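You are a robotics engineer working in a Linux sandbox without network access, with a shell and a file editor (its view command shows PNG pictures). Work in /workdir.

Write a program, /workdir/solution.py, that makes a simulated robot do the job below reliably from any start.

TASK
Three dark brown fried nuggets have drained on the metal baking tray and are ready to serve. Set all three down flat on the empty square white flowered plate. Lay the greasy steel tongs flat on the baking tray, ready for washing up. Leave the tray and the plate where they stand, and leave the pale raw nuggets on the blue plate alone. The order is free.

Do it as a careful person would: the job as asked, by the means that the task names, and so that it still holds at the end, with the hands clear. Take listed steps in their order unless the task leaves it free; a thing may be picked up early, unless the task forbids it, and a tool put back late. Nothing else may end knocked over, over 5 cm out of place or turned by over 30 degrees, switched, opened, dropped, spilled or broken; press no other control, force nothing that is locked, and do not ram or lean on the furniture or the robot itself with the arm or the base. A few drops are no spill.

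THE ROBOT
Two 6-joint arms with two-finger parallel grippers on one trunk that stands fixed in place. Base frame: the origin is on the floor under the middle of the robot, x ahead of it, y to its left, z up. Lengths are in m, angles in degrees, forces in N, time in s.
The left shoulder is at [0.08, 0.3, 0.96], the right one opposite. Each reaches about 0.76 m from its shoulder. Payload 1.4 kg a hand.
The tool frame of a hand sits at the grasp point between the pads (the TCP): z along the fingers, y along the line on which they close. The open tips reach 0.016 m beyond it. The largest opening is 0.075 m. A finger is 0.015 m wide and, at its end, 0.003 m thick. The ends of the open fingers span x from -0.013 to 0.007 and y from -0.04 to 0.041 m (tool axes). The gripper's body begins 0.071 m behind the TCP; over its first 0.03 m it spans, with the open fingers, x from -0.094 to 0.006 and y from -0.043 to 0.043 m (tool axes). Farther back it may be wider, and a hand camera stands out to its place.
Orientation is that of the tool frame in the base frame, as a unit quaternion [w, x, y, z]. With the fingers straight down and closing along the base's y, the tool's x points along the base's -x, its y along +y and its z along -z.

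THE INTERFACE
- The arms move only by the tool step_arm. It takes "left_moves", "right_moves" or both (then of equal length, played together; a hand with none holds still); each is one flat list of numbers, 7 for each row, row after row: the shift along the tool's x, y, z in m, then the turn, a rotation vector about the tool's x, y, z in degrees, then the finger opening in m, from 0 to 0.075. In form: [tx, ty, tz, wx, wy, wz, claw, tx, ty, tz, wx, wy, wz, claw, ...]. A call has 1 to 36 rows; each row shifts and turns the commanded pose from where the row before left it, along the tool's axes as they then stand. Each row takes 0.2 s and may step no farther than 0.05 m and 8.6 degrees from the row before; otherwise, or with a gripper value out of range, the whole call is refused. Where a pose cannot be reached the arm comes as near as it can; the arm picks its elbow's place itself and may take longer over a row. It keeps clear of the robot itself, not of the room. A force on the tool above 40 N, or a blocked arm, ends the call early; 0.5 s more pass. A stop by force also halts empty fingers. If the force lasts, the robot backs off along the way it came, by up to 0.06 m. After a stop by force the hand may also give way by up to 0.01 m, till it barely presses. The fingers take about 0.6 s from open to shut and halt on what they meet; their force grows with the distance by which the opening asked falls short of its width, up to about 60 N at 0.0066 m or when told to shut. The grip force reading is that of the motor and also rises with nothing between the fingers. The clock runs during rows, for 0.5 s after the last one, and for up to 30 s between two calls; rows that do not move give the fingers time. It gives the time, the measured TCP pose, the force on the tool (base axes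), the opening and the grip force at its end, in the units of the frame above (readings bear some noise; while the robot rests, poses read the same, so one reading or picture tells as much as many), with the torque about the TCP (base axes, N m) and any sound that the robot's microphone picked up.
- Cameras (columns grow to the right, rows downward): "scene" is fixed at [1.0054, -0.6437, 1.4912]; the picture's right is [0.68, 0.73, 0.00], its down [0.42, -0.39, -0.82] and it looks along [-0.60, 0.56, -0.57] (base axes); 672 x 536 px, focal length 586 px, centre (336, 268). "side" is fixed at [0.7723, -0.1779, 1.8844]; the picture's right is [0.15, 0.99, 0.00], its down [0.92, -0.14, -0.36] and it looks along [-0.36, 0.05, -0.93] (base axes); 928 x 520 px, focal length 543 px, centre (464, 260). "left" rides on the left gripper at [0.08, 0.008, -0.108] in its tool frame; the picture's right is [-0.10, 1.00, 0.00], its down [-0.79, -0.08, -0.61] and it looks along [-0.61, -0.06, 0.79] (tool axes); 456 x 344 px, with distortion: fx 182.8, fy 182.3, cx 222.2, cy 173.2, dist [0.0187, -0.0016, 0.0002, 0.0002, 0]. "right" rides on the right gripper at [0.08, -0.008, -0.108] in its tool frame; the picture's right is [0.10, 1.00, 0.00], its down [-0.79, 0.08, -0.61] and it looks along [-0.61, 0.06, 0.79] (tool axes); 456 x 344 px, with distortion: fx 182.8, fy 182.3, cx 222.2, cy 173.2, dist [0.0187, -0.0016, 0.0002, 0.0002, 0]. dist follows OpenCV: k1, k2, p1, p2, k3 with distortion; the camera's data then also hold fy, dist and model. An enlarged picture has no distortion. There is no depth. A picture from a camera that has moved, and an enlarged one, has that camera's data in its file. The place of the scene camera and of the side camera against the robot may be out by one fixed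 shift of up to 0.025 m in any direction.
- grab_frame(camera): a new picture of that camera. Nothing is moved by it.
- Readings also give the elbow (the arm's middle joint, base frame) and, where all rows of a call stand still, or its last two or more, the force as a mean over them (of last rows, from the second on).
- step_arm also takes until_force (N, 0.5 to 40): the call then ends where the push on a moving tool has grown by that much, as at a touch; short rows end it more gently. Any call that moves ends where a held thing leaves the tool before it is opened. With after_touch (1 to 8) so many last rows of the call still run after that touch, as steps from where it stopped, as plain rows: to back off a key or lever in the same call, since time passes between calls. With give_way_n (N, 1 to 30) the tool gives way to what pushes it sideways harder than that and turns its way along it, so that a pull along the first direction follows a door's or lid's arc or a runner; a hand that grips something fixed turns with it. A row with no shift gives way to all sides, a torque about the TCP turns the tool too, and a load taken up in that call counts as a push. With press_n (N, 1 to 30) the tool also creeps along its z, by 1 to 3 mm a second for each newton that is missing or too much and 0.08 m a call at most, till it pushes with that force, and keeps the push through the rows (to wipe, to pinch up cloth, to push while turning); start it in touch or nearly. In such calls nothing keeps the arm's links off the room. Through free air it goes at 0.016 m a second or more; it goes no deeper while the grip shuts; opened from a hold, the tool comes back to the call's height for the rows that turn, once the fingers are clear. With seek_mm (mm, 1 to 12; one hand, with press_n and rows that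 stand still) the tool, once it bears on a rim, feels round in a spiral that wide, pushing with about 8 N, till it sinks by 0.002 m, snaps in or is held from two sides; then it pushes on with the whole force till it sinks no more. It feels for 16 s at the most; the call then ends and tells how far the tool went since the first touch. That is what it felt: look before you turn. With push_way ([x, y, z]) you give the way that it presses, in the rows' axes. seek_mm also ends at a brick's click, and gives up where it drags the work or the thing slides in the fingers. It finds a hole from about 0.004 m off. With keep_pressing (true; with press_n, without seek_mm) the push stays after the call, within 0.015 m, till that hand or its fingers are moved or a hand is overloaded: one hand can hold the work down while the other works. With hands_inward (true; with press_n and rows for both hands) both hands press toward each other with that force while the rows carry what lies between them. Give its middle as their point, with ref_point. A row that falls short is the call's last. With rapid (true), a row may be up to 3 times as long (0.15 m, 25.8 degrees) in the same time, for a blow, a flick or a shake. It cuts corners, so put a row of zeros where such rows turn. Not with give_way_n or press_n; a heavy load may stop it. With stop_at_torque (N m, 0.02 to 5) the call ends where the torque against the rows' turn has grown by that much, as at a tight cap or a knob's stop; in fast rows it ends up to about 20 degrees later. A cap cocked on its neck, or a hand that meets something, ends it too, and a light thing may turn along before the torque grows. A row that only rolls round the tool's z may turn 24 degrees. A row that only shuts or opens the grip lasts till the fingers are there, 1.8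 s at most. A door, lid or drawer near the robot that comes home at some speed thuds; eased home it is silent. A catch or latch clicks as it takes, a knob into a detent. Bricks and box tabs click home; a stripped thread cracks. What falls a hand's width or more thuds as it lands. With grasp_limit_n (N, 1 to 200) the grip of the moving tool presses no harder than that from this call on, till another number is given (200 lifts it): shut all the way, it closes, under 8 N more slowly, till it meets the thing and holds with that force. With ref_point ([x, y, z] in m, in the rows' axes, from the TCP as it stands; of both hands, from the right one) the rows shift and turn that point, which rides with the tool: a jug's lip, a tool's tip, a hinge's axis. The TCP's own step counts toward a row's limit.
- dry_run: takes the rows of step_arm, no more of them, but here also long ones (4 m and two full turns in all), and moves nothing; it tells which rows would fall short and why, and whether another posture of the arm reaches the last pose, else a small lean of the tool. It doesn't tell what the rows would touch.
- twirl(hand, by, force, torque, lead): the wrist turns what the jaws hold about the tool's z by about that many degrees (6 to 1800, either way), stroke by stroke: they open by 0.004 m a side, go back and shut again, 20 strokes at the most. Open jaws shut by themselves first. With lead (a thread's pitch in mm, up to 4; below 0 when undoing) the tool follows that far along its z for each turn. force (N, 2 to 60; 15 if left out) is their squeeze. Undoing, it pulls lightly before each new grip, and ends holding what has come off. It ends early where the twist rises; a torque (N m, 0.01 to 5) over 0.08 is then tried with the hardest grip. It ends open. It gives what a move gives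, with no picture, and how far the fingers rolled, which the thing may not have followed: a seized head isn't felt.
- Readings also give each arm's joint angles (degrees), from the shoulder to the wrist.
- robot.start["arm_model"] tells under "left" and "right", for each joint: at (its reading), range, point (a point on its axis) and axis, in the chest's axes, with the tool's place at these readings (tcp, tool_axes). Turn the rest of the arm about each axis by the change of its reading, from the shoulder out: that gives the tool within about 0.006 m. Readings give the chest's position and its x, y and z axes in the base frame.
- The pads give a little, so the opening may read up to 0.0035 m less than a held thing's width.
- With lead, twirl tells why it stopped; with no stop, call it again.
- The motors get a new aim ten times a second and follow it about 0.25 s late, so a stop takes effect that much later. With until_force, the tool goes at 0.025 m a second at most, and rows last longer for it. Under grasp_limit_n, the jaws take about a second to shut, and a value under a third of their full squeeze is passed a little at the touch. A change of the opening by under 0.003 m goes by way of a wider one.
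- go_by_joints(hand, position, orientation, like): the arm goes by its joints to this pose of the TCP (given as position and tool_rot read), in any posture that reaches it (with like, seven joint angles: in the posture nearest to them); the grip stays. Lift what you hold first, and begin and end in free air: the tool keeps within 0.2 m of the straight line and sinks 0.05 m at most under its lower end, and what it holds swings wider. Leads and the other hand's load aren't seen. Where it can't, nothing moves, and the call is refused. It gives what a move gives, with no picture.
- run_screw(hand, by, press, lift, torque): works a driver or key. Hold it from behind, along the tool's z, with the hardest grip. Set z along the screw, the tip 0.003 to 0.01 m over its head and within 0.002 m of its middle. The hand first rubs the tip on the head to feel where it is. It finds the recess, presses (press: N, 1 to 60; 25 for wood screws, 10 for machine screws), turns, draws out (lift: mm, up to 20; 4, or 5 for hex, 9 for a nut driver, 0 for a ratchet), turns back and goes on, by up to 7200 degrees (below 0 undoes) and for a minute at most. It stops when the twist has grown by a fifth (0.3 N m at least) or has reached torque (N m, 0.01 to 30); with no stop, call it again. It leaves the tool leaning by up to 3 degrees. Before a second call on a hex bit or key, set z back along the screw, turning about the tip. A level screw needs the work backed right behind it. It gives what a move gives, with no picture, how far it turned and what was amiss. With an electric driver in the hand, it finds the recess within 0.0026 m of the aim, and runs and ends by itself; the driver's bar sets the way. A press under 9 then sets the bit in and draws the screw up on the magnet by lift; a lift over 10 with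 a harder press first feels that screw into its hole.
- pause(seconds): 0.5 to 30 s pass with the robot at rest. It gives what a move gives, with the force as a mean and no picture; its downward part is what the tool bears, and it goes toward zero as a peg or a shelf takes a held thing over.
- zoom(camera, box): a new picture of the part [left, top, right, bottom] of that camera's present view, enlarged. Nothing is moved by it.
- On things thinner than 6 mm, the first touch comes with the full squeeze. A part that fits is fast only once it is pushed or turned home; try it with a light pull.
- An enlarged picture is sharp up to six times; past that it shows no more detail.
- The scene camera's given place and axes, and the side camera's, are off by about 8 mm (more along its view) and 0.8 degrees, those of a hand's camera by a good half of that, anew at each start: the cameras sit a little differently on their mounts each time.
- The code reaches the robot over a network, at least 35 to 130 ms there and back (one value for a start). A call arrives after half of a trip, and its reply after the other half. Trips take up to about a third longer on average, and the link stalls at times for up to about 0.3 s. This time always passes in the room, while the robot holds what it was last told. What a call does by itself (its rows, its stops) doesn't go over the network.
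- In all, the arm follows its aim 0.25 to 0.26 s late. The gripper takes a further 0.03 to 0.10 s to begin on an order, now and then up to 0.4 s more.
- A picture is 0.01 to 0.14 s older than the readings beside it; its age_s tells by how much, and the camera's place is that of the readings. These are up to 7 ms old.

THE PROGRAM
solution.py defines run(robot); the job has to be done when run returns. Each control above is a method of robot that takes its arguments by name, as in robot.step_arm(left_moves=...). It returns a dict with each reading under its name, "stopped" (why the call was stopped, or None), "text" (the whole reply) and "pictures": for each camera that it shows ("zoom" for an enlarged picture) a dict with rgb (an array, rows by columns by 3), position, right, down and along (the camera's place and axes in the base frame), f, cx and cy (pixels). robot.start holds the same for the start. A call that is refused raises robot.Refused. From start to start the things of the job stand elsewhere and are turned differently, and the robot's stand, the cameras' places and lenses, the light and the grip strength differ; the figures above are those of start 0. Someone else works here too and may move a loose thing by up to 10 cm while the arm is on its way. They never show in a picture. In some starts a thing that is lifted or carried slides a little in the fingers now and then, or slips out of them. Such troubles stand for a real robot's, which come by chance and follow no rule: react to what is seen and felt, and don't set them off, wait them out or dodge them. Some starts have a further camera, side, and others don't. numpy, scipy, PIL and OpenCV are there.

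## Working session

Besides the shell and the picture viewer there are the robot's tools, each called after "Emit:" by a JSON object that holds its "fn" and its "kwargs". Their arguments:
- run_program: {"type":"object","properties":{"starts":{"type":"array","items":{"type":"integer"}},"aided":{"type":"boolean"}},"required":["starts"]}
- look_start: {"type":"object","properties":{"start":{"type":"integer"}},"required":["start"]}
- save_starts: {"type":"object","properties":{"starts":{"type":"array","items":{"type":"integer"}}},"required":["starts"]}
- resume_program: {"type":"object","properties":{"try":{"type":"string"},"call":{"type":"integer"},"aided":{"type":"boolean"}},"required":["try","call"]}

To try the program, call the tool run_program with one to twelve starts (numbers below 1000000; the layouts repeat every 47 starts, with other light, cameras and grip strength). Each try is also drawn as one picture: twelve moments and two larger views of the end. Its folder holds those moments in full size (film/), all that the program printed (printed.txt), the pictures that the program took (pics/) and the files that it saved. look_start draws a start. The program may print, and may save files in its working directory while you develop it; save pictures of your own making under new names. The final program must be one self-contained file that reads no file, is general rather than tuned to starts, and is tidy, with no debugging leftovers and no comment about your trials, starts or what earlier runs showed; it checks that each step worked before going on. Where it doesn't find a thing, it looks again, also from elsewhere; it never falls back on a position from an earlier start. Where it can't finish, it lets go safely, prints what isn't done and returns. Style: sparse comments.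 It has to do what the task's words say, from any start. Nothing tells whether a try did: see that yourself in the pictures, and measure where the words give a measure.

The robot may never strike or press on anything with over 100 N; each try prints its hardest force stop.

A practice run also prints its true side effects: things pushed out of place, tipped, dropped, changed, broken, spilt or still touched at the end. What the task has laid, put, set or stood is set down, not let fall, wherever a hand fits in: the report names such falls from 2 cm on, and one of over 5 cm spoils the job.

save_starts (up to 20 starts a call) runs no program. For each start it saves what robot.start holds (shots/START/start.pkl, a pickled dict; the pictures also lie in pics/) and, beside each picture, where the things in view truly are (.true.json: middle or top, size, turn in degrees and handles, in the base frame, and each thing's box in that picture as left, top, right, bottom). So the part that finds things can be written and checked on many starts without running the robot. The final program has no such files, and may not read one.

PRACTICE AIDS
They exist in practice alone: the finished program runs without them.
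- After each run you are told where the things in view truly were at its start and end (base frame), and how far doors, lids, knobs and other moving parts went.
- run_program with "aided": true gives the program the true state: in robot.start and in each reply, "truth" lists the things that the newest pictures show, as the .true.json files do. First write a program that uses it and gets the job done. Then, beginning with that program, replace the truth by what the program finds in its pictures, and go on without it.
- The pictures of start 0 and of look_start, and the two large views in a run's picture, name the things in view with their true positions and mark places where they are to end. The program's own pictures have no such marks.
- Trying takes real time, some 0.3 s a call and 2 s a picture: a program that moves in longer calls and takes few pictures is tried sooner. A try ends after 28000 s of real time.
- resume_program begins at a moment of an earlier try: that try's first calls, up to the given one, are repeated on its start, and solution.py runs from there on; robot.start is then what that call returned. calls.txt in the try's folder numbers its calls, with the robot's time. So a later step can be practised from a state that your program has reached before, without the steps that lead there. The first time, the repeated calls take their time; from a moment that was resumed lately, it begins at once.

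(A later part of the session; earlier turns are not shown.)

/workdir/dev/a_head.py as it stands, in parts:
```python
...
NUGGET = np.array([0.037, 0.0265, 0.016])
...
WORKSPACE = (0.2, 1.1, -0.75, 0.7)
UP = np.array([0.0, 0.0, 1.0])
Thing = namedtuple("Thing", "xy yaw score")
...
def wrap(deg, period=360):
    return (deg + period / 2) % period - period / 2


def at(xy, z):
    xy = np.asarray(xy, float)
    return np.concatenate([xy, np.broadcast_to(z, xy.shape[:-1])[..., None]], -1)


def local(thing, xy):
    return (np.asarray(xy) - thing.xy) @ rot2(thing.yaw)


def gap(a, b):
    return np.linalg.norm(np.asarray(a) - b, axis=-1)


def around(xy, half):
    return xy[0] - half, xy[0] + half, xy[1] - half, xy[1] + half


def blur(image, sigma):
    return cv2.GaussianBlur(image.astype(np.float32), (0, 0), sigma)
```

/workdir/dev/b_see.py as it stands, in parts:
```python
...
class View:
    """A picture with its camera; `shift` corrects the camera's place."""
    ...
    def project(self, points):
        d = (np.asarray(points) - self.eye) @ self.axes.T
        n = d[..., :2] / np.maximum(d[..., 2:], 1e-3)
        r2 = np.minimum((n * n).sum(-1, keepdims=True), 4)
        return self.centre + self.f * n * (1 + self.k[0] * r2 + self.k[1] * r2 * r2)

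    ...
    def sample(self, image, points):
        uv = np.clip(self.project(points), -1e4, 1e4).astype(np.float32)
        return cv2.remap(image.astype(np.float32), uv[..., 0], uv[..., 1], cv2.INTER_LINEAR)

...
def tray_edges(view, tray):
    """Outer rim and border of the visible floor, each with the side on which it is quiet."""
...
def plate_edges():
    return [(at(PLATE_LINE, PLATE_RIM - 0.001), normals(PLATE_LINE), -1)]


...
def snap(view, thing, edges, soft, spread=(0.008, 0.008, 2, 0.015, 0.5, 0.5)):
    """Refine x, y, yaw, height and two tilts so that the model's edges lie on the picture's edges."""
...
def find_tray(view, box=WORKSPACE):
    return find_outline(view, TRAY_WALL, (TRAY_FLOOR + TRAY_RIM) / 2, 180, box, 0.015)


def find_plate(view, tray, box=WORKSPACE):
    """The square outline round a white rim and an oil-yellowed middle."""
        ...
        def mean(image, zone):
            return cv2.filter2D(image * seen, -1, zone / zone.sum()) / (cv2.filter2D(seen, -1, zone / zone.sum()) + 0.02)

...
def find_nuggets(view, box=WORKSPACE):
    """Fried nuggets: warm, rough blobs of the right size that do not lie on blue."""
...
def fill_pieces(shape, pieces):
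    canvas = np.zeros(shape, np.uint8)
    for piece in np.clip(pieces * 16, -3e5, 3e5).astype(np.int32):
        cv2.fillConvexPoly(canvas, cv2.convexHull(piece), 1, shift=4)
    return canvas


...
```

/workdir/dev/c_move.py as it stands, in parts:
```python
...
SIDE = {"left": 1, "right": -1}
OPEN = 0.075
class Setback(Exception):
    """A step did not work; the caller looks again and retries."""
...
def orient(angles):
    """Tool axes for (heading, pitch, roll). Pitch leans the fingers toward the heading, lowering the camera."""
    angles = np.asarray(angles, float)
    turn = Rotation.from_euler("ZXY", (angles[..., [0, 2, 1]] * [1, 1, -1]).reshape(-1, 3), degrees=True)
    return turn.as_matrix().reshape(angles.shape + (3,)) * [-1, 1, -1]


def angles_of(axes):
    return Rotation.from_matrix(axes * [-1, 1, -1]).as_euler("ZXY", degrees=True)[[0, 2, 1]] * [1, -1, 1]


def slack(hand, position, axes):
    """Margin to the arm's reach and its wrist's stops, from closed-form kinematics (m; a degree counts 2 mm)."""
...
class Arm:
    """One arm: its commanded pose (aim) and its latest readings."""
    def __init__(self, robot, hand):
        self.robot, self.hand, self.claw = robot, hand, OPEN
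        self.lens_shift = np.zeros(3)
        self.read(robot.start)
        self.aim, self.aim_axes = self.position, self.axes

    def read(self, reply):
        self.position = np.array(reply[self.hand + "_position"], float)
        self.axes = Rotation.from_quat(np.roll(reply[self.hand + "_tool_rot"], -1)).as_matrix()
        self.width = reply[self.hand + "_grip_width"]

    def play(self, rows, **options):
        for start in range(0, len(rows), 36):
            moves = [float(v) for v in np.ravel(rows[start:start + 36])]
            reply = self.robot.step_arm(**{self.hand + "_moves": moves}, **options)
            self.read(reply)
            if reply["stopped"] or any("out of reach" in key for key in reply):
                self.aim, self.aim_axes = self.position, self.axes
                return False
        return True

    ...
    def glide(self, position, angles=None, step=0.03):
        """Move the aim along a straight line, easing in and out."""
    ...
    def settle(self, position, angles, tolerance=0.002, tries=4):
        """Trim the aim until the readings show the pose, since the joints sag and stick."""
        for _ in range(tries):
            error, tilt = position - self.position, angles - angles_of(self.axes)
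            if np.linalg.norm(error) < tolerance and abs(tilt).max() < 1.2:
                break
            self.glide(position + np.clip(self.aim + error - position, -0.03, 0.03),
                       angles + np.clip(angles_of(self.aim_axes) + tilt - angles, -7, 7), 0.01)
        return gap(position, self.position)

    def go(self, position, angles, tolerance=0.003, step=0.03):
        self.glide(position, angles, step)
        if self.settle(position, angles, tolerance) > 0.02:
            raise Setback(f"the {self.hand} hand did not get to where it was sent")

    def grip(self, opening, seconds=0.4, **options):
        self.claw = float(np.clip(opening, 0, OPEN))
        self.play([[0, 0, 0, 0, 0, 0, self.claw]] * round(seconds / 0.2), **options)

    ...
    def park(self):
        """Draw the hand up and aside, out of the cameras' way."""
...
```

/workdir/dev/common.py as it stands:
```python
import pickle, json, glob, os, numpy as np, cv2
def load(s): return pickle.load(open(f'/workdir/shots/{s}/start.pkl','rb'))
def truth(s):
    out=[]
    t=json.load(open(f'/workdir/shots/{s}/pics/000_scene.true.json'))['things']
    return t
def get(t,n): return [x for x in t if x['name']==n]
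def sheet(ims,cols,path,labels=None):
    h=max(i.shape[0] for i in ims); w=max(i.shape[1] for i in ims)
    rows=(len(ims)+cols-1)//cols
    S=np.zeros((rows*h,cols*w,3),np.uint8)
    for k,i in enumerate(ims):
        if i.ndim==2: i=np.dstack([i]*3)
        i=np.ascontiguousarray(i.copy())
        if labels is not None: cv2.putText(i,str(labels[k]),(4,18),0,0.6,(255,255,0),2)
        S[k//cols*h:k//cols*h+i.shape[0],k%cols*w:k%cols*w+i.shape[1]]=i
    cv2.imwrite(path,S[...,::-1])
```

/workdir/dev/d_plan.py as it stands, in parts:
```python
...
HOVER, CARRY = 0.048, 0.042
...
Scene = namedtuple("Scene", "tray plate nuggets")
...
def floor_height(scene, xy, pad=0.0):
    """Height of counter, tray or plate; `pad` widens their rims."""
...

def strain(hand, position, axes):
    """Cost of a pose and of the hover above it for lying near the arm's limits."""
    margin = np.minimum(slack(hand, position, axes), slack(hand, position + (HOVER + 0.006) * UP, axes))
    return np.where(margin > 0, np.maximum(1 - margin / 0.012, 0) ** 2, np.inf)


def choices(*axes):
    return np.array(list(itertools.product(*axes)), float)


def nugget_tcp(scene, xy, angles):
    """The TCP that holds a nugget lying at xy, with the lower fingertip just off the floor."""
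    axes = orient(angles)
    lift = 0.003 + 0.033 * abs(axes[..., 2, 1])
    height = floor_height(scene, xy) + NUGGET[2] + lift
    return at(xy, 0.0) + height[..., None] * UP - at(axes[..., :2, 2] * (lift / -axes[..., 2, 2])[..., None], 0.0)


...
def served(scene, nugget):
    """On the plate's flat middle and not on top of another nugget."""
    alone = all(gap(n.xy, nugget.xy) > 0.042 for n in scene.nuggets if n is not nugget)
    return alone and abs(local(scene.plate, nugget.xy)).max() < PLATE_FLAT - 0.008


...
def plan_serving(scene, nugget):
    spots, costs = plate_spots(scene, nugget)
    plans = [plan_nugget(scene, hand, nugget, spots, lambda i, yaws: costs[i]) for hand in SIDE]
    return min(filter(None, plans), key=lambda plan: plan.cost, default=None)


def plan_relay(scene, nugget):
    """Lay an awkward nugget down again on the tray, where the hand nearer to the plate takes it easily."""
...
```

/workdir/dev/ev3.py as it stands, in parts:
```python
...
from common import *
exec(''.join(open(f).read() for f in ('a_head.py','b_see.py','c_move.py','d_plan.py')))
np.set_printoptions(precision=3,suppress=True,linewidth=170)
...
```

View /workdir/view/a.png

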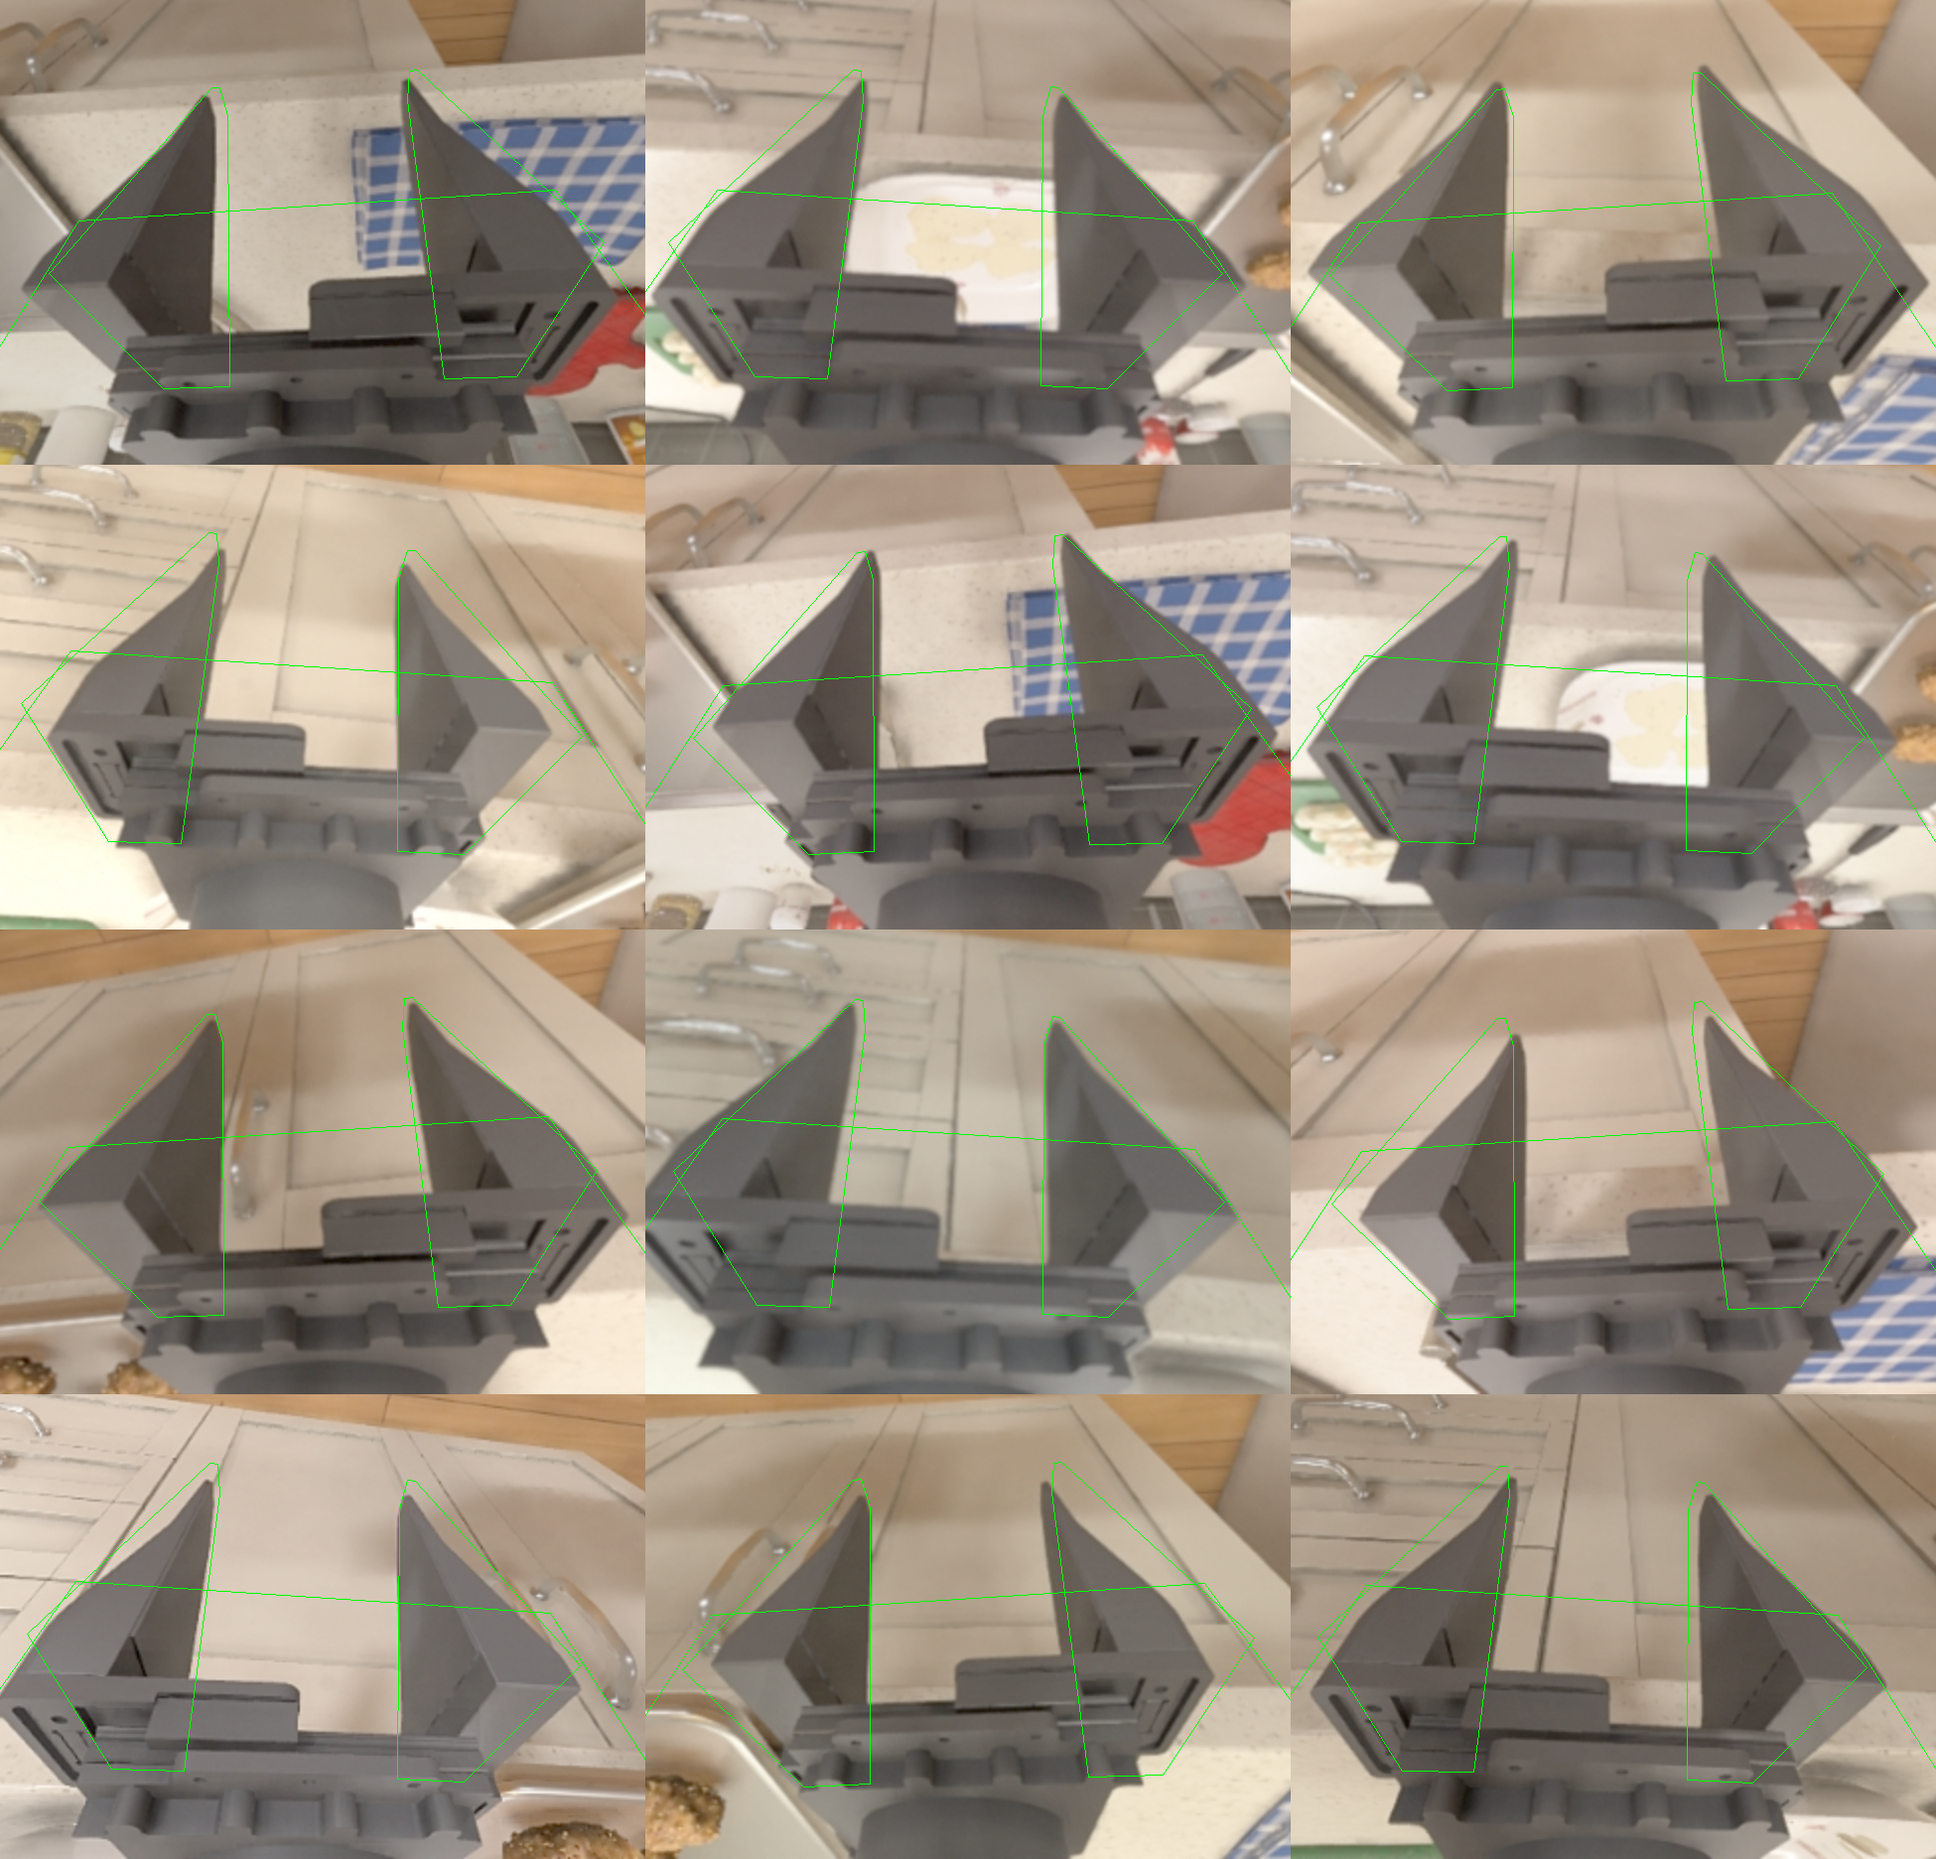

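```bash
cd /workdir/dev; cat > t3.py <<'EOF'
import sys;sys.argv=['x']
from ev3 import *
class R: pass
D=[]
for s in range(60):
  for h in ('left','right'):
    r=R();r.start=load(s);a=Arm(r,h);v=View(r.start['pictures'][h]);D.append((s,a,v))
def lens_shift(view,arm,inner,outer,full=False):
    t=np.linspace(0,1,10)[:,None]
    edges=[(np.array(a)+t*(np.array(b)-a),out) for a,b,out in (inner+(-1,),outer+(1,))]
    pairs=np.array([[(line+[0,arm.width/2+d*out,0])*[1,side,1] for line,out in edges for side in (-1,1)] for d in (0.0011,-0.0011)]).reshape(2,-1,3)
    pts=arm.position+pairs@arm.axes.T
    light=blur(view.log[...,1],0.6)
    best=np.zeros(3)
    for step in (0.0015,0.0004):
        shifts=best+choices(*[np.arange(-6,7)*step]*3)*[1,1,1.5]@view.axes
        o,i=[view.sample(light,p-shifts[:,None]) for p in pts]
        score=np.tanh((o-i)/0.8).mean(1)
        best=shifts[score.argmax()]
    return best@view.axes.T*1000,score.max()
def ev(inner,outer,sub=1):
    r=[lens_shift(v,a,inner,outer) for s,a,v in D[::sub]]
    S=np.array([x[0] for x in r]);q=np.array([x[1] for x in r])
    print(inner,outer,'mean',S.mean(0),'sd',S.std(0),'max',abs(S).max(0),'score',q.mean().round(3),q.min().round(2))
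for xi in(-0.035,-0.047):
  for y0,y1 in ((0.002,0.007),(0.002,0.009),(0.002,0.011),(0.002,0.013)):
    ev(((-0.007,0,0.014),(xi,0,-0.035)),((0.005,y0,0.015),(0.007,y1,-0.02)),3)
EOF
python3 t3.py
```

```text
((-0.007, 0, 0.014), (-0.035, 0, -0.035)) ((0.005, 0.002, 0.015), (0.007, 0.007, -0.02)) mean [ 0.193  1.177 -3.532] sd [2.487 3.151 5.651] max [ 7.5    8.2   16.501] score 0.636 0.47
((-0.007, 0, 0.014), (-0.035, 0, -0.035)) ((0.005, 0.002, 0.015), (0.007, 0.009, -0.02)) mean [ 0.193 -0.178 -3.229] sd [2.524 3.287 5.657] max [ 7.5    7.5   16.501] score 0.625 0.46
((-0.007, 0, 0.014), (-0.035, 0, -0.035)) ((0.005, 0.002, 0.015), (0.007, 0.011, -0.02)) mean [ 0.2   -2.055 -2.205] sd [2.476 3.226 5.658] max [ 7.1    8.6   15.301] score 0.584 0.42
((-0.007, 0, 0.014), (-0.035, 0, -0.035)) ((0.005, 0.002, 0.015), (0.007, 0.013, -0.02)) mean [ 0.263 -3.81  -2.006] sd [2.486 3.269 5.676] max [ 7.1   10.2   14.701] score 0.55 0.41
((-0.007, 0, 0.014), (-0.047, 0, -0.035)) ((0.005, 0.002, 0.015), (0.007, 0.007, -0.02)) mean [ 0.195 -1.073  1.883] sd [2.441 3.128 5.729] max [ 7.5    7.5   13.051] score 0.653 0.49
((-0.007, 0, 0.014), (-0.047, 0, -0.035)) ((0.005, 0.002, 0.015), (0.007, 0.009, -0.02)) mean [ 0.185 -2.245  2.006] sd [2.458 3.278 5.763] max [ 7.5    9.    11.851] score 0.65 0.49
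((-0.007, 0, 0.014), (-0.047, 0, -0.035)) ((0.005, 0.002, 0.015), (0.007, 0.011, -0.02)) mean [ 0.165 -3.755  2.599] sd [2.487 3.205 5.75 ] max [ 7.5   10.2   11.851] score 0.605 0.45
((-0.007, 0, 0.014), (-0.047, 0, -0.035)) ((0.005, 0.002, 0.015), (0.007, 0.013, -0.02)) mean [ 0.153 -5.4    3.128] sd [2.478 3.093 5.651] max [ 7.5 11.  14.1] score 0.561 0.44
```

```bash
cd /workdir/dev; python3 - <<'EOF'
s=open('d_plan.py').read()
s=s.replace('''def strain(hand, position, axes):
    """Cost of a pose and of the hover above it for lying near the arm's limits."""
    margin = np.minimum(slack(hand, position, axes), slack(hand, position + (HOVER + 0.006) * UP, axes))
''','''def upward(axes):
    """The way up that runs parallel to the pads, per metre of height."""
    closing = axes[..., 1]
    return (UP - closing * closing[..., 2:]) / (1 - closing[..., 2:] ** 2)


def strain(hand, position, axes):
    """Cost of a pose and of the way up from it for lying near the arm's limits."""
    margin = np.min([slack(hand, position + rise, axes) for rise in (0, HOVER * upward(axes), CARRY * UP)], 0)
''')
s=s.replace('''    lift = 0.003 + 0.033 * abs(axes[..., 2, 1])
    height = floor_height(scene, xy) + NUGGET[2] + lift
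    return at(xy, 0.0) + height[..., None] * UP - at(axes[..., :2, 2] * (lift / -axes[..., 2, 2])[..., None], 0.0)
''','''    lift = 0.003 + 0.033 * abs(axes[..., 2, 1:2])
    return at(xy, floor_height(scene, xy) + NUGGET[2]) + lift * upward(axes)
''')
open('d_plan.py','w').write(s)
s=open('c_move.py').read()
s=s.replace('''        self.lens_shift = np.zeros(3)
        self.read(robot.start)
        self.aim, self.aim_axes = self.position, self.axes
''','''        self.read(robot.start)
        self.aim, self.aim_axes = self.position, self.axes
        self.lens_shift = np.zeros(3)
        self.calibrate(View(robot.start["pictures"][hand]))
''')
s=s.replace('''    def play(self, rows''','''    def calibrate(self, view):
        """Find how the hand camera sits on its mount from the outline of the dark fingers."""
        inner = np.linspace((-0.007, 0, 0.014), (-0.043, 0, -0.035), 10)
        outer = np.linspace((0.005, 0.002, 0.015), (0.007, 0.007, -0.02), 10)
        beside, within = (self.position + np.vstack([
            (line + [0, self.width / 2 + d * out, 0]) * [1, side, 1]
            for line, out in ((inner, -1), (outer, 1)) for side in (-1, 1)]) @ self.axes.T for d in (0.0011, -0.0011))
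        light, shift = blur(view.log[..., 1], 0.6), np.zeros(3)
        for step in (0.0016, 0.0004):
            shifts = shift + choices(*[np.arange(-6, 7) * step] * 3) * [1, 1, 1.6] @ view.axes
            contrast = view.sample(light, beside - shifts[:, None]) - view.sample(light, within - shifts[:, None])
            score = np.tanh(contrast / 0.8).mean(1)
            shift = shifts[score.argmax()]
        if score.max() > 0.3:
            self.lens_shift = shift @ self.axes
        note("lens", self.hand, self.lens_shift, score.max())  #dev

    def look(self, box=None):
        """The hand camera's view, or an enlarged part of it, with the gripper masked out."""
        if box is None:
            picture = self.robot.grab_frame(camera=self.hand)["pictures"][self.hand]
        else:
            picture = self.robot.zoom(camera=self.hand, box=box)["pictures"]["zoom"]
        view = View(picture, self.axes @ self.lens_shift)
        finger = np.vstack([choices((-0.009, 0.007), (-0.002, 0.004), (0.017,)),
                            choices((-0.075, 0.008), (-0.002, 0.03), (-0.063,))]) + [0, self.width / 2, 0]
        pieces = np.array([finger, finger * [1, -1, 1], choices((-0.095, 0.008), (-0.05, 0.05), (-0.06, -0.12))])
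        view.clear = fill_pieces(view.clear.shape, view.project(self.position + pieces @ self.axes.T)) == 0
        keep(view, self)  #dev
        return view

    def play(self, rows''')
s=s.replace('''        return gap(position, self.position)
''','''        note("  settled", _, (position - self.position) * 1000, angles - angles_of(self.axes), "aim", (self.aim - position) * 1000)  #dev
        return gap(position, self.position)
''')
s=s.replace('''                self.aim, self.aim_axes = self.position, self.axes
                return False
''','''                self.aim, self.aim_axes = self.position, self.axes
                note("  STOPPED", reply["stopped"], [(k, v) for k, v in reply.items() if "out of reach" in k])  #dev
                return False
''')
open('c_move.py','w').write(s)
s=open('d_plan.py').read()
s=s.replace('''def choices(*axes):
    return np.array(list(itertools.product(*axes)), float)


''','')
open('d_plan.py','w').write(s)
s=open('a_head.py').read()
s=s.replace('''def blur(''','''def choices(*axes):
    return np.array(list(itertools.product(*axes)), float)


def blur(''')
open('a_head.py','w').write(s)
EOF
cat > e_job.py <<'EOF'


# ---------------------------------------------------------------- the job

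def moved(thing, shift):
    return thing._replace(xy=thing.xy + shift)


def locate_tray(view):
    """The tray; its apparent size also corrects the camera's height."""
    tray = find_tray(view)
    for spread in ((0.008, 0.008, 2, 0.015, 0.5, 0.5), (0.004, 0.004, 1, 0.005, 0.3, 0.3)):
        tray, (height, _, _) = snap(view, tray, tray_edges(view, tray), 0.02, spread)
        view.eye[2] -= height
    return tray


def locate_plate(view, tray, box=WORKSPACE):
    return snap(view, find_plate(view, tray, box), plate_edges(), 0.01, (0.006, 0.006, 3, 0.003, 0.1, 0.1))[0]


class Job:
    def __init__(self, robot):
        self.robot = robot
        self.arms = {hand: Arm(robot, hand) for hand in SIDE}
        self.cameras = [name for name in ("side", "scene") if name in robot.start["pictures"]]
        self.offset = np.zeros(2)
        self.scene = None

    def fixed_view(self, camera):
        return View(self.robot.grab_frame(camera=camera)["pictures"][camera], at(self.offset, 0.0))

    def survey(self):
        for arm in self.arms.values():
            arm.park()
        view = self.fixed_view(self.cameras[0])
        tray = locate_tray(view)
        plate = locate_plate(view, tray)
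        nuggets = [n for n in find_nuggets(view) if n.score > 0.72][:3]
        self.scene = Scene(tray, plate, nuggets)
        note_scene(self.scene, self.offset)  #dev
        return self.scene

    def aim_at_nugget(self, plan, planner):
        """Hover over the nugget and shift the plan until the hand camera agrees with it."""
        arm = self.arms[plan.hand]
        for _ in range(4):
            arm.go(plan.pick + HOVER * upward(orient(plan.pick_angles)), plan.pick_angles)
            seen = find_nuggets(arm.look(), around(plan.thing.xy, 0.2))
            note("seen", [(n.xy - plan.thing.xy, round(wrap(n.yaw - plan.thing.yaw, 180)), round(n.score, 2)) for n in seen])  #dev
            shift = min((n.xy - plan.thing.xy for n in seen), key=np.linalg.norm, default=None)
            if shift is None or np.linalg.norm(shift) > 0.06:
                raise Setback("the nugget is not where it was")
            self.offset = self.offset + shift
            nuggets = [moved(n, shift) for n in self.scene.nuggets]
            nugget = min(nuggets, key=lambda n: gap(n.xy, plan.thing.xy + shift))
            self.scene = Scene(moved(self.scene.tray, shift), moved(self.scene.plate, shift), nuggets)
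            if np.linalg.norm(shift) < 0.008:
                return plan._replace(thing=nugget, pick=plan.pick + at(shift, 0.0), spot=plan.spot + shift,
                                     place=plan.place + at(shift, 0.0))
            plan = planner(self.scene, nugget)
            note_plan(plan, self.scene)  #dev
            if plan is None or plan.hand != arm.hand:
                raise Setback("the nugget needs another grasp")
        raise Setback("the hand could not be lined up with the nugget")

    def move_nugget(self, plan, planner):
        arm = self.arms[plan.hand]
        note_plan(plan, self.scene)  #dev
        plan = self.aim_at_nugget(plan, planner)
        up = upward(orient(plan.pick_angles))
        arm.glide(arm.aim + plan.pick + 0.028 * up - arm.position, step=0.012)
        arm.settle(plan.pick + 0.028 * up, plan.pick_angles)
        arm.glide(arm.aim + plan.pick - arm.position, step=0.008)
        arm.settle(plan.pick, plan.pick_angles, 0.003, 2)
        spy("down", plan.thing.xy - self.offset, arm)  #dev
        arm.grip(0, 1.6, grasp_limit_n=14)
        note("width", arm.width)  #dev
        if not 0.038 < arm.width < 0.072:
            raise Setback("the fingers did not get hold of the nugget")
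        arm.go(plan.pick + CARRY * UP, plan.pick_angles, 0.005, 0.012)
        spy("up", plan.thing.xy - self.offset, arm)  #dev
        arm.go(plan.place + CARRY * UP, plan.place_angles)
        note("width", arm.width)  #dev
        if arm.width < 0.03:
            raise Setback("the nugget slipped out")
        spy("over", plan.spot - self.offset, arm)  #dev
        arm.glide(arm.aim + plan.place - arm.position, step=0.008)
        arm.settle(plan.place - 0.001 * UP, plan.place_angles, 0.003, 2)
        arm.grip(arm.width + 0.016, 0.8)
        arm.glide(arm.aim + 0.06 * upward(arm.axes), step=0.012)

    def next_nugget_move(self):
        scene = self.scene
        waiting = [n for n in scene.nuggets if not served(scene, n)]
        options = [(plan_serving(scene, n), plan_serving, 0) for n in waiting]
        if not any(plan and plan.cost < 6 for plan, _, _ in options):
            options += [(plan_relay(scene, n), plan_relay, 3) for n in waiting]
        options = [option for option in options if option[0]]
        if not options:
            raise Setback("no grasp reaches the nuggets that are left")
        return min(options, key=lambda option: option[0].cost + option[2])[:2]

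    def serve_nuggets(self):
        for _ in range(10):
            try:
                scene = self.survey()
                if sum(served(scene, n) for n in scene.nuggets) == 3:
                    return True
                self.move_nugget(*self.next_nugget_move())
            except Setback as trouble:
                print("Trying again:", trouble)
                for arm in self.arms.values():
                    arm.grip(OPEN)
        return False


def run(robot):
    job = Job(robot)
    job.serve_nuggets()
EOF
cat > z_dev.py <<'EOF'


# ---- dev tail
import pickle, time
np.set_printoptions(precision=3, suppress=True, linewidth=200, legacy="1.25")
class Tap:
    last = None; truth = None; kept = []; calls = 0; now = 0
    def __init__(s, robot):
        s.r = robot; s.start = dict(robot.start); s.Refused = robot.Refused; Tap.me = s
        s.start["pictures"] = {k: v for k, v in s.start["pictures"].items() if k not in HIDE}
        Tap.truth = robot.start.get("truth")
    def __getattr__(s, name):
        def call(**kw):
            out = getattr(s.r, name)(**kw); Tap.last = out; Tap.calls += 1
            Tap.now = out.get("time_s", Tap.now)
            if out.get("truth"): Tap.truth = out["truth"]
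            return out
        return call
def note(*a):
    print("[%d %.0fs]" % (Tap.calls, Tap.now), *[round(x, 3) if isinstance(x, float) else x for x in a])
def keep(view, arm):
    pic = list(Tap.last["pictures"].values())[0]
    Tap.kept.append(dict(call=Tap.calls, pic={k: v for k, v in pic.items()}, shift=arm.axes @ arm.lens_shift, clear=view.clear, hand=arm.hand,
                         position=arm.position, axes=arm.axes, width=arm.width, truth=Tap.last.get("truth"), tag=getattr(Tap, "tag", "")))
def true_things(name):
    return [t for t in Tap.truth or [] if t["name"] == name]
def note_scene(sc, offset):
    note("SCENE tray", sc.tray.xy, sc.tray.yaw, sc.tray.score, "plate", sc.plate.xy, sc.plate.yaw, sc.plate.score, "offset", offset)
    note("   nuggets on plate frame", [(local(sc.plate, n.xy), round(n.yaw), round(n.score, 2)) for n in sc.nuggets])
    for p in true_things("square flowered plate"):
        pl = Thing(np.array(p["centre"][:2]), sc.plate.yaw + wrap(p["yaw"] - sc.plate.yaw, 90), 1)
        note("   true", [(local(pl, t["centre"][:2]), t["centre"][2], t["yaw"], t["tilt"]) for t in true_things("fried chicken nugget")])
def note_plan(p, sc):
    if p: note("PLAN", p.hand, p.cost, "pick", p.pick, p.pick_angles, "skew", round(wrap(p.pick_angles[0] - p.thing.yaw, 180)), "place", p.place, p.place_angles, "spot", local(sc.plate, p.spot))
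    else: note("PLAN none")
def spy(tag, xy, arm):
    if not SPY: return
    Tap.tag = tag; arm.look(); Tap.tag = ""
    ts = [t for t in Tap.last.get("truth") or [] if t["name"] in ("fried chicken nugget", "tongs")]
    if ts:
        t = min(ts, key=lambda t: gap(t["centre"], arm.position))
        note("  spy", tag, "true - read TCP", (t["centre"] - arm.position) * 1000, "yaw", t["yaw"], "tilt", t["tilt"], "z", t["foot_top_z"])
_run = run
def run(robot):
    t0 = time.process_time()
    try:
        (PROBE or _run)(Tap(robot))
    finally:
        note("END cpu", time.process_time() - t0)
        pickle.dump(Tap.kept, open("kept.pkl", "wb"))
HIDE = ()
SPY = False
PROBE = None
EOF
cat > build.py <<'EOF'
import sys,re
parts=''.join(open('/workdir/dev/'+f).read() for f in ('a_head.py','b_see.py','c_move.py','d_plan.py','e_job.py'))
if sys.argv[1:]==['final']:
    out=''.join(l for l in parts.splitlines(True) if not l.rstrip().endswith('#dev'))
else:
    out=parts+open('/workdir/dev/z_dev.py').read()+''.join((open('/workdir/dev/'+a).read() if a.endswith('.py') else a)+'\n' for a in sys.argv[1:])
compile(out,'solution.py','exec')
open('/workdir/solution.py','w').write(out);print(len(out.splitlines()),'lines')
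EOF
python3 build.py SPY=True
```

```text
892 lines
```

Emit:
{"fn": "run_program", "kwargs": {"starts": [0,1], "aided": true}}

```text
start 0: the program ran to its end; ended at 115 s after 60 calls; force stops 0; side effects: none; picture: runs/009_start0/film.png
truly, at the start (base frame, m): fried chicken nugget middle [0.39, -0.13, 0.934], turned -90.0 degrees; nugget plate top [0.488, -0.424, 0.919], turned -2.0 degrees; fried chicken nugget middle [0.41, -0.03, 0.933], turned -90.0 degrees; fried chicken nugget middle [0.49, -0.1, 0.933], turned -90.0 degrees; tongs middle [0.67, 0.15, 0.928], turned 23.0 degrees; baking sheet top [0.5, -0.08, 0.918], turned 0.0 degrees; tea towel middle [0.499, 0.46, 0.917]; square flowered plate middle [0.488, -0.424, 0.929], turned -2.0 degrees; kitchen scale tare button middle [0.669, 0.325, 0.933], slid to -0.0 (shut 0.0, open 0.002); baking tray middle [0.5, -0.08, 0.923], turned 0.0 degrees
truly, at the end (base frame, m): fried chicken nugget middle [0.5, -0.384, 0.935], turned -80.0 degrees; nugget plate top [0.488, -0.424, 0.919], turned -2.0 degrees; fried chicken nugget middle [0.53, -0.458, 0.934], turned -153.0 degrees; fried chicken nugget middle [0.441, -0.446, 0.934], turned -124.0 degrees; tongs middle [0.67, 0.15, 0.928], turned 23.0 degrees; baking sheet top [0.5, -0.08, 0.918], turned 0.0 degrees; square flowered plate middle [0.488, -0.424, 0.929], turned -2.0 degrees; tea towel middle [0.499, 0.46, 0.917]; trivet middle [0.54, 0.77, 0.923], turned -90.0 degrees
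truly, parts that move: kitchen scale tare button slides from 0 (shut) to 2 (open) mm: -0 at the start, -0 to -0 on the way, -0 at the end; right cupboard door turns from 0 (shut) to 108 (open) degrees: 0 at the start, 0 to 0 on the way, 0 at the end
 5.408]
[32 63s]   settled 1 [-0.31   0.197 -1.498] [-0.059 -0.095 -0.7  ] aim [ 0.176 -0.415 -2.388]
[33 63s]   spy down true - read TCP [ 0.3  1.  -6.8] yaw -90.0 tilt 0 z [0.918, 0.95]
[34 67s] width 0.049
[35 69s]   settled 0 [1.99  0.697 4.502] [-0.097 -0.385  0.558] aim [0. 0. 0.]
[36 69s]   spy up true - read TCP [-0.4  0.5 -2.8] yaw -89.0 tilt 1 z [0.957, 0.99]
[37 72s]   settled 0 [ 1.61  -1.091  0.102] [ 0.02  -0.279  0.295] aim [0. 0. 0.]
[37 72s] width 0.049
[38 72s]   spy over true - read TCP [ 0.3  0.  -2.2] yaw -80.0 tilt 1 z [0.963, 0.996]
[39 74s]   settled 0 [-1.39   0.709  1.402] [0.019 0.067 0.816] aim [ 1.61  -1.091  1.102]
[43 80s] SCENE tray [ 0.498 -0.081] 0.021 0.588 plate [ 0.486 -0.426] -2.341 0.704 offset [-0.008 -0.013]
[43 80s]    nuggets on plate frame [(array([-0.01 ,  0.325]), -86, 0.95), (array([0.009, 0.041]), -72, 0.93), (array([ 0.04 , -0.035]), 30, 0.89)]
[43 80s]    true [(array([0.011, 0.04 ]), 0.935, -80.0, 0), (array([ 0.043, -0.033]), 0.934, -153.0, 0), (array([-0.009,  0.324]), 0.933, -90.0, 0)]
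[43 80s] PLAN right 0.43 pick [ 0.489 -0.101  0.939] [94.167 24.    -4.   ] skew 0 place [ 0.441 -0.446  0.94 ] [60. 24. -4.] spot [-0.044 -0.022]
[44 91s]   settled 0 [ 0.793  2.203 -1.398] [0.66  0.36  0.628] aim [0. 0. 0.]
[45 91s] seen [(array([0.   , 0.005]), 2, 0.9)]
[46 92s]   settled 0 [-0.951  0.299 -1.398] [0.132 0.057 0.418] aim [ 0.793  2.203 -1.398]
[47 94s]   settled 0 [-1.298 -0.558  0.502] [0.237 0.123 0.145] aim [-0.158  2.502 -2.796]
[48 94s]   spy down true - read TCP [-1.  -4.5 -5.8] yaw -90.0 tilt 0 z [0.918, 0.948]
[49 98s] width 0.046
[50 99s]   settled 0 [ 1.302  1.342 -0.998] [ 0.204  0.118 -0.013] aim [0. 0. 0.]
[51 99s]   spy up true - read TCP [ 0.6 -3.6 -4.3] yaw -90.0 tilt 0 z [0.963, 0.994]
[52 102s]   settled 0 [ 1.818 -0.354  0.102] [0.036 0.228 0.169] aim [0. 0. 0.]
[52 102s] width 0.046
[53 102s]   spy over true - read TCP [-1.3 -3.9 -4.2] yaw -124.0 tilt 1 z [0.962, 0.994]
[55 105s]   settled 1 [-0.682  0.446  1.502] [-0.096  0.286  0.035] aim [ 0.336  0.791 -3.996]
[60 115s] SCENE tray [ 0.499 -0.076] 0.01 0.587 plate [ 0.487 -0.421] -2.145 0.714 offset [-0.008 -0.008]
[60 115s]    nuggets on plate frame [(array([0.009, 0.041]), -72, 0.93), (array([-0.047, -0.024]), 62, 0.9), (array([ 0.04 , -0.035]), 30, 0.89)]
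[60 115s]    true [(array([0.011, 0.04 ]), 0.935, -80.0, 0), (array([ 0.043, -0.033]), 0.934, -153.0, 0), (array([-0.046, -0.024]), 0.934, -124.0, 0)]
[60 115s] END cpu 19.691

start 1: the program ran to its end; ended at 184 s after 101 calls; force stops 0; side effects: none; picture: runs/009_start1/film.png
truly, at the start (base frame, m): fried chicken nugget middle [0.49, -0.03, 0.934], turned -90.0 degrees; nugget plate top [0.605, -0.26, 0.919], turned -90.0 degrees; fried chicken nugget middle [0.51, 0.07, 0.933], turned -90.0 degrees; fried chicken nugget middle [0.59, 0.0, 0.933], turned -90.0 degrees; tongs middle [0.681, 0.227, 0.928], turned 167.0 degrees; baking sheet top [0.6, 0.02, 0.918], turned 0.0 degrees; square flowered plate middle [0.605, -0.26, 0.929], turned -90.0 degrees; tea towel middle [0.599, 0.56, 0.917]; baking tray middle [0.6, 0.02, 0.923], turned 0.0 degrees; left cupboard door middle [0.522, 0.295, 0.513], turned to 0.0 degrees (shut 0.0, open 108.0); kitchen scale tare button middle [0.769, 0.425, 0.933], slid to -0.0 (shut 0.0, open 0.002)
truly, at the end (base frame, m): fried chicken nugget middle [0.624, -0.207, 0.935], turned -165.0 degrees; nugget plate top [0.605, -0.259, 0.919], turned -91.0 degrees; fried chicken nugget middle [0.628, -0.286, 0.934], turned -126.0 degrees; fried chicken nugget middle [0.545, -0.254, 0.934], turned -122.0 degrees; tongs middle [0.681, 0.227, 0.928], turned 167.0 degrees; baking sheet top [0.6, 0.02, 0.918], turned 0.0 degrees; tea towel middle [0.599, 0.56, 0.917]
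truly, parts that move: left cupboard door turns from 0 (shut) to 108 (open) degrees: 0 at the start, 0 to 0 on the way, 0 at the end; kitchen scale tare button slides from 0 (shut) to 2 (open) mm: -0 at the start, -0 to -0 on the way, -0 at the end; right cupboard door turns from 0 (shut) to 108 (open) degrees: 0 at the start, 0 to 0 on the way, 0 at the end
02 0.022 0.201] aim [-0.507  0.444  8.06 ]
[62 115s] seen [(array([ 0.001, -0.003]), -18, 0.79)]
[64 118s]   settled 1 [-0.044 -0.058  1.187] [-0.026 -0.467 -0.138] aim [ 1.28  -1.966  6.733]
[67 122s]   settled 1 [-0.18  -0.665 -2.813] [ 0.105 -0.204 -0.111] aim [  1.275  -2.754 -13.207]
[68 122s]   spy down true - read TCP [  8.2  -6.1 -18.1] yaw -90.0 tilt 0 z [0.918, 0.948]
[69 126s] width 0.044
[70 128s]   settled 0 [ 1.92   0.935 -1.813] [-0.19   0.177  0.006] aim [0. 0. 0.]
[71 128s]   spy up true - read TCP [  8.3  -6.5 -14.1] yaw -90.0 tilt 0 z [0.963, 0.994]
[72 130s]   STOPPED stopped in row 9 (right hand): the held thing left the tool; the commanded pose is now the measured one []
[74 133s]   settled 2 [-1.268 -0.079 -0.813] [-0.345  0.104  0.163] aim [-3.468 -0.879  5.687]
[74 133s] width 0.0
Trying again: the nugget slipped out
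[79 143s] SCENE tray [0.596 0.023] 0.033 0.648 plate [ 0.601 -0.255] -0.309 0.697 offset [-0.013  0.014]
[79 143s]    nuggets on plate frame [(array([ 0.025, -0.028]), 55, 0.91), (array([0.02 , 0.052]), 25, 0.91), (array([-0.049,  0.074]), 71, 0.91)]
[79 143s] PLAN right 3.038 pick [ 0.551 -0.181  0.943] [87.234 32.    -8.   ] skew 16 place [ 0.545 -0.254  0.943] [80. 32. -8.] spot [-0.055 -0.   ]
[82 155s]   settled 2 [-0.358 -0.34   2.393] [-0.003 -0.018 -0.44 ] aim [-2.316  1.821  2.485]
[83 155s] seen [(array([ 0.071, -0.021]), -41, 0.93), (array([0.001, 0.005]), 4, 0.84)]
[84 156s]   settled 0 [0.382 0.186 1.593] [-0.25   0.005 -0.706] aim [-2.674  1.481  4.878]
[87 161s]   settled 1 [  1.613  -0.304 -11.207] [ 0.169 -0.876  0.784] aim [  1.733   1.06  -18.944]
[88 161s]   spy down true - read TCP [  3.2 -10.  -17.8] yaw -115.0 tilt 8 z [0.915, 0.956]
[89 164s] width 0.048
[90 167s]   settled 0 [-1.487 -0.004 -2.107] [ 0.058 -0.056  0.053] aim [0. 0. 0.]
[91 167s]   spy up true - read TCP [  2.1  -8.7 -13.7] yaw -115.0 tilt 7 z [0.953, 0.993]
[93 170s]   settled 1 [-1.186  0.052  1.093] [-0.157  0.282 -0.134] aim [-0.886 -0.148  7.593]
[93 170s] width 0.048
[94 170s]   spy over true - read TCP [  0.   -6.1 -14.5] yaw -122.0 tilt 7 z [0.949, 0.99]
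[97 174s]   settled 1 [ 0.114 -1.048 -4.307] [ 0.092 -0.386  0.51 ] aim [-1.545 -1.894 -1.029]
[101 184s] SCENE tray [0.598 0.028] 0.001 0.647 plate [ 0.602 -0.25 ] -1.152 0.733 offset [-0.012  0.02 ]
[101 184s]    nuggets on plate frame [(array([-0.058,  0.005]), 64, 0.92), (array([ 0.024, -0.028]), 55, 0.91), (array([0.02 , 0.052]), 23, 0.91)]
[101 184s] END cpu 20.256
```

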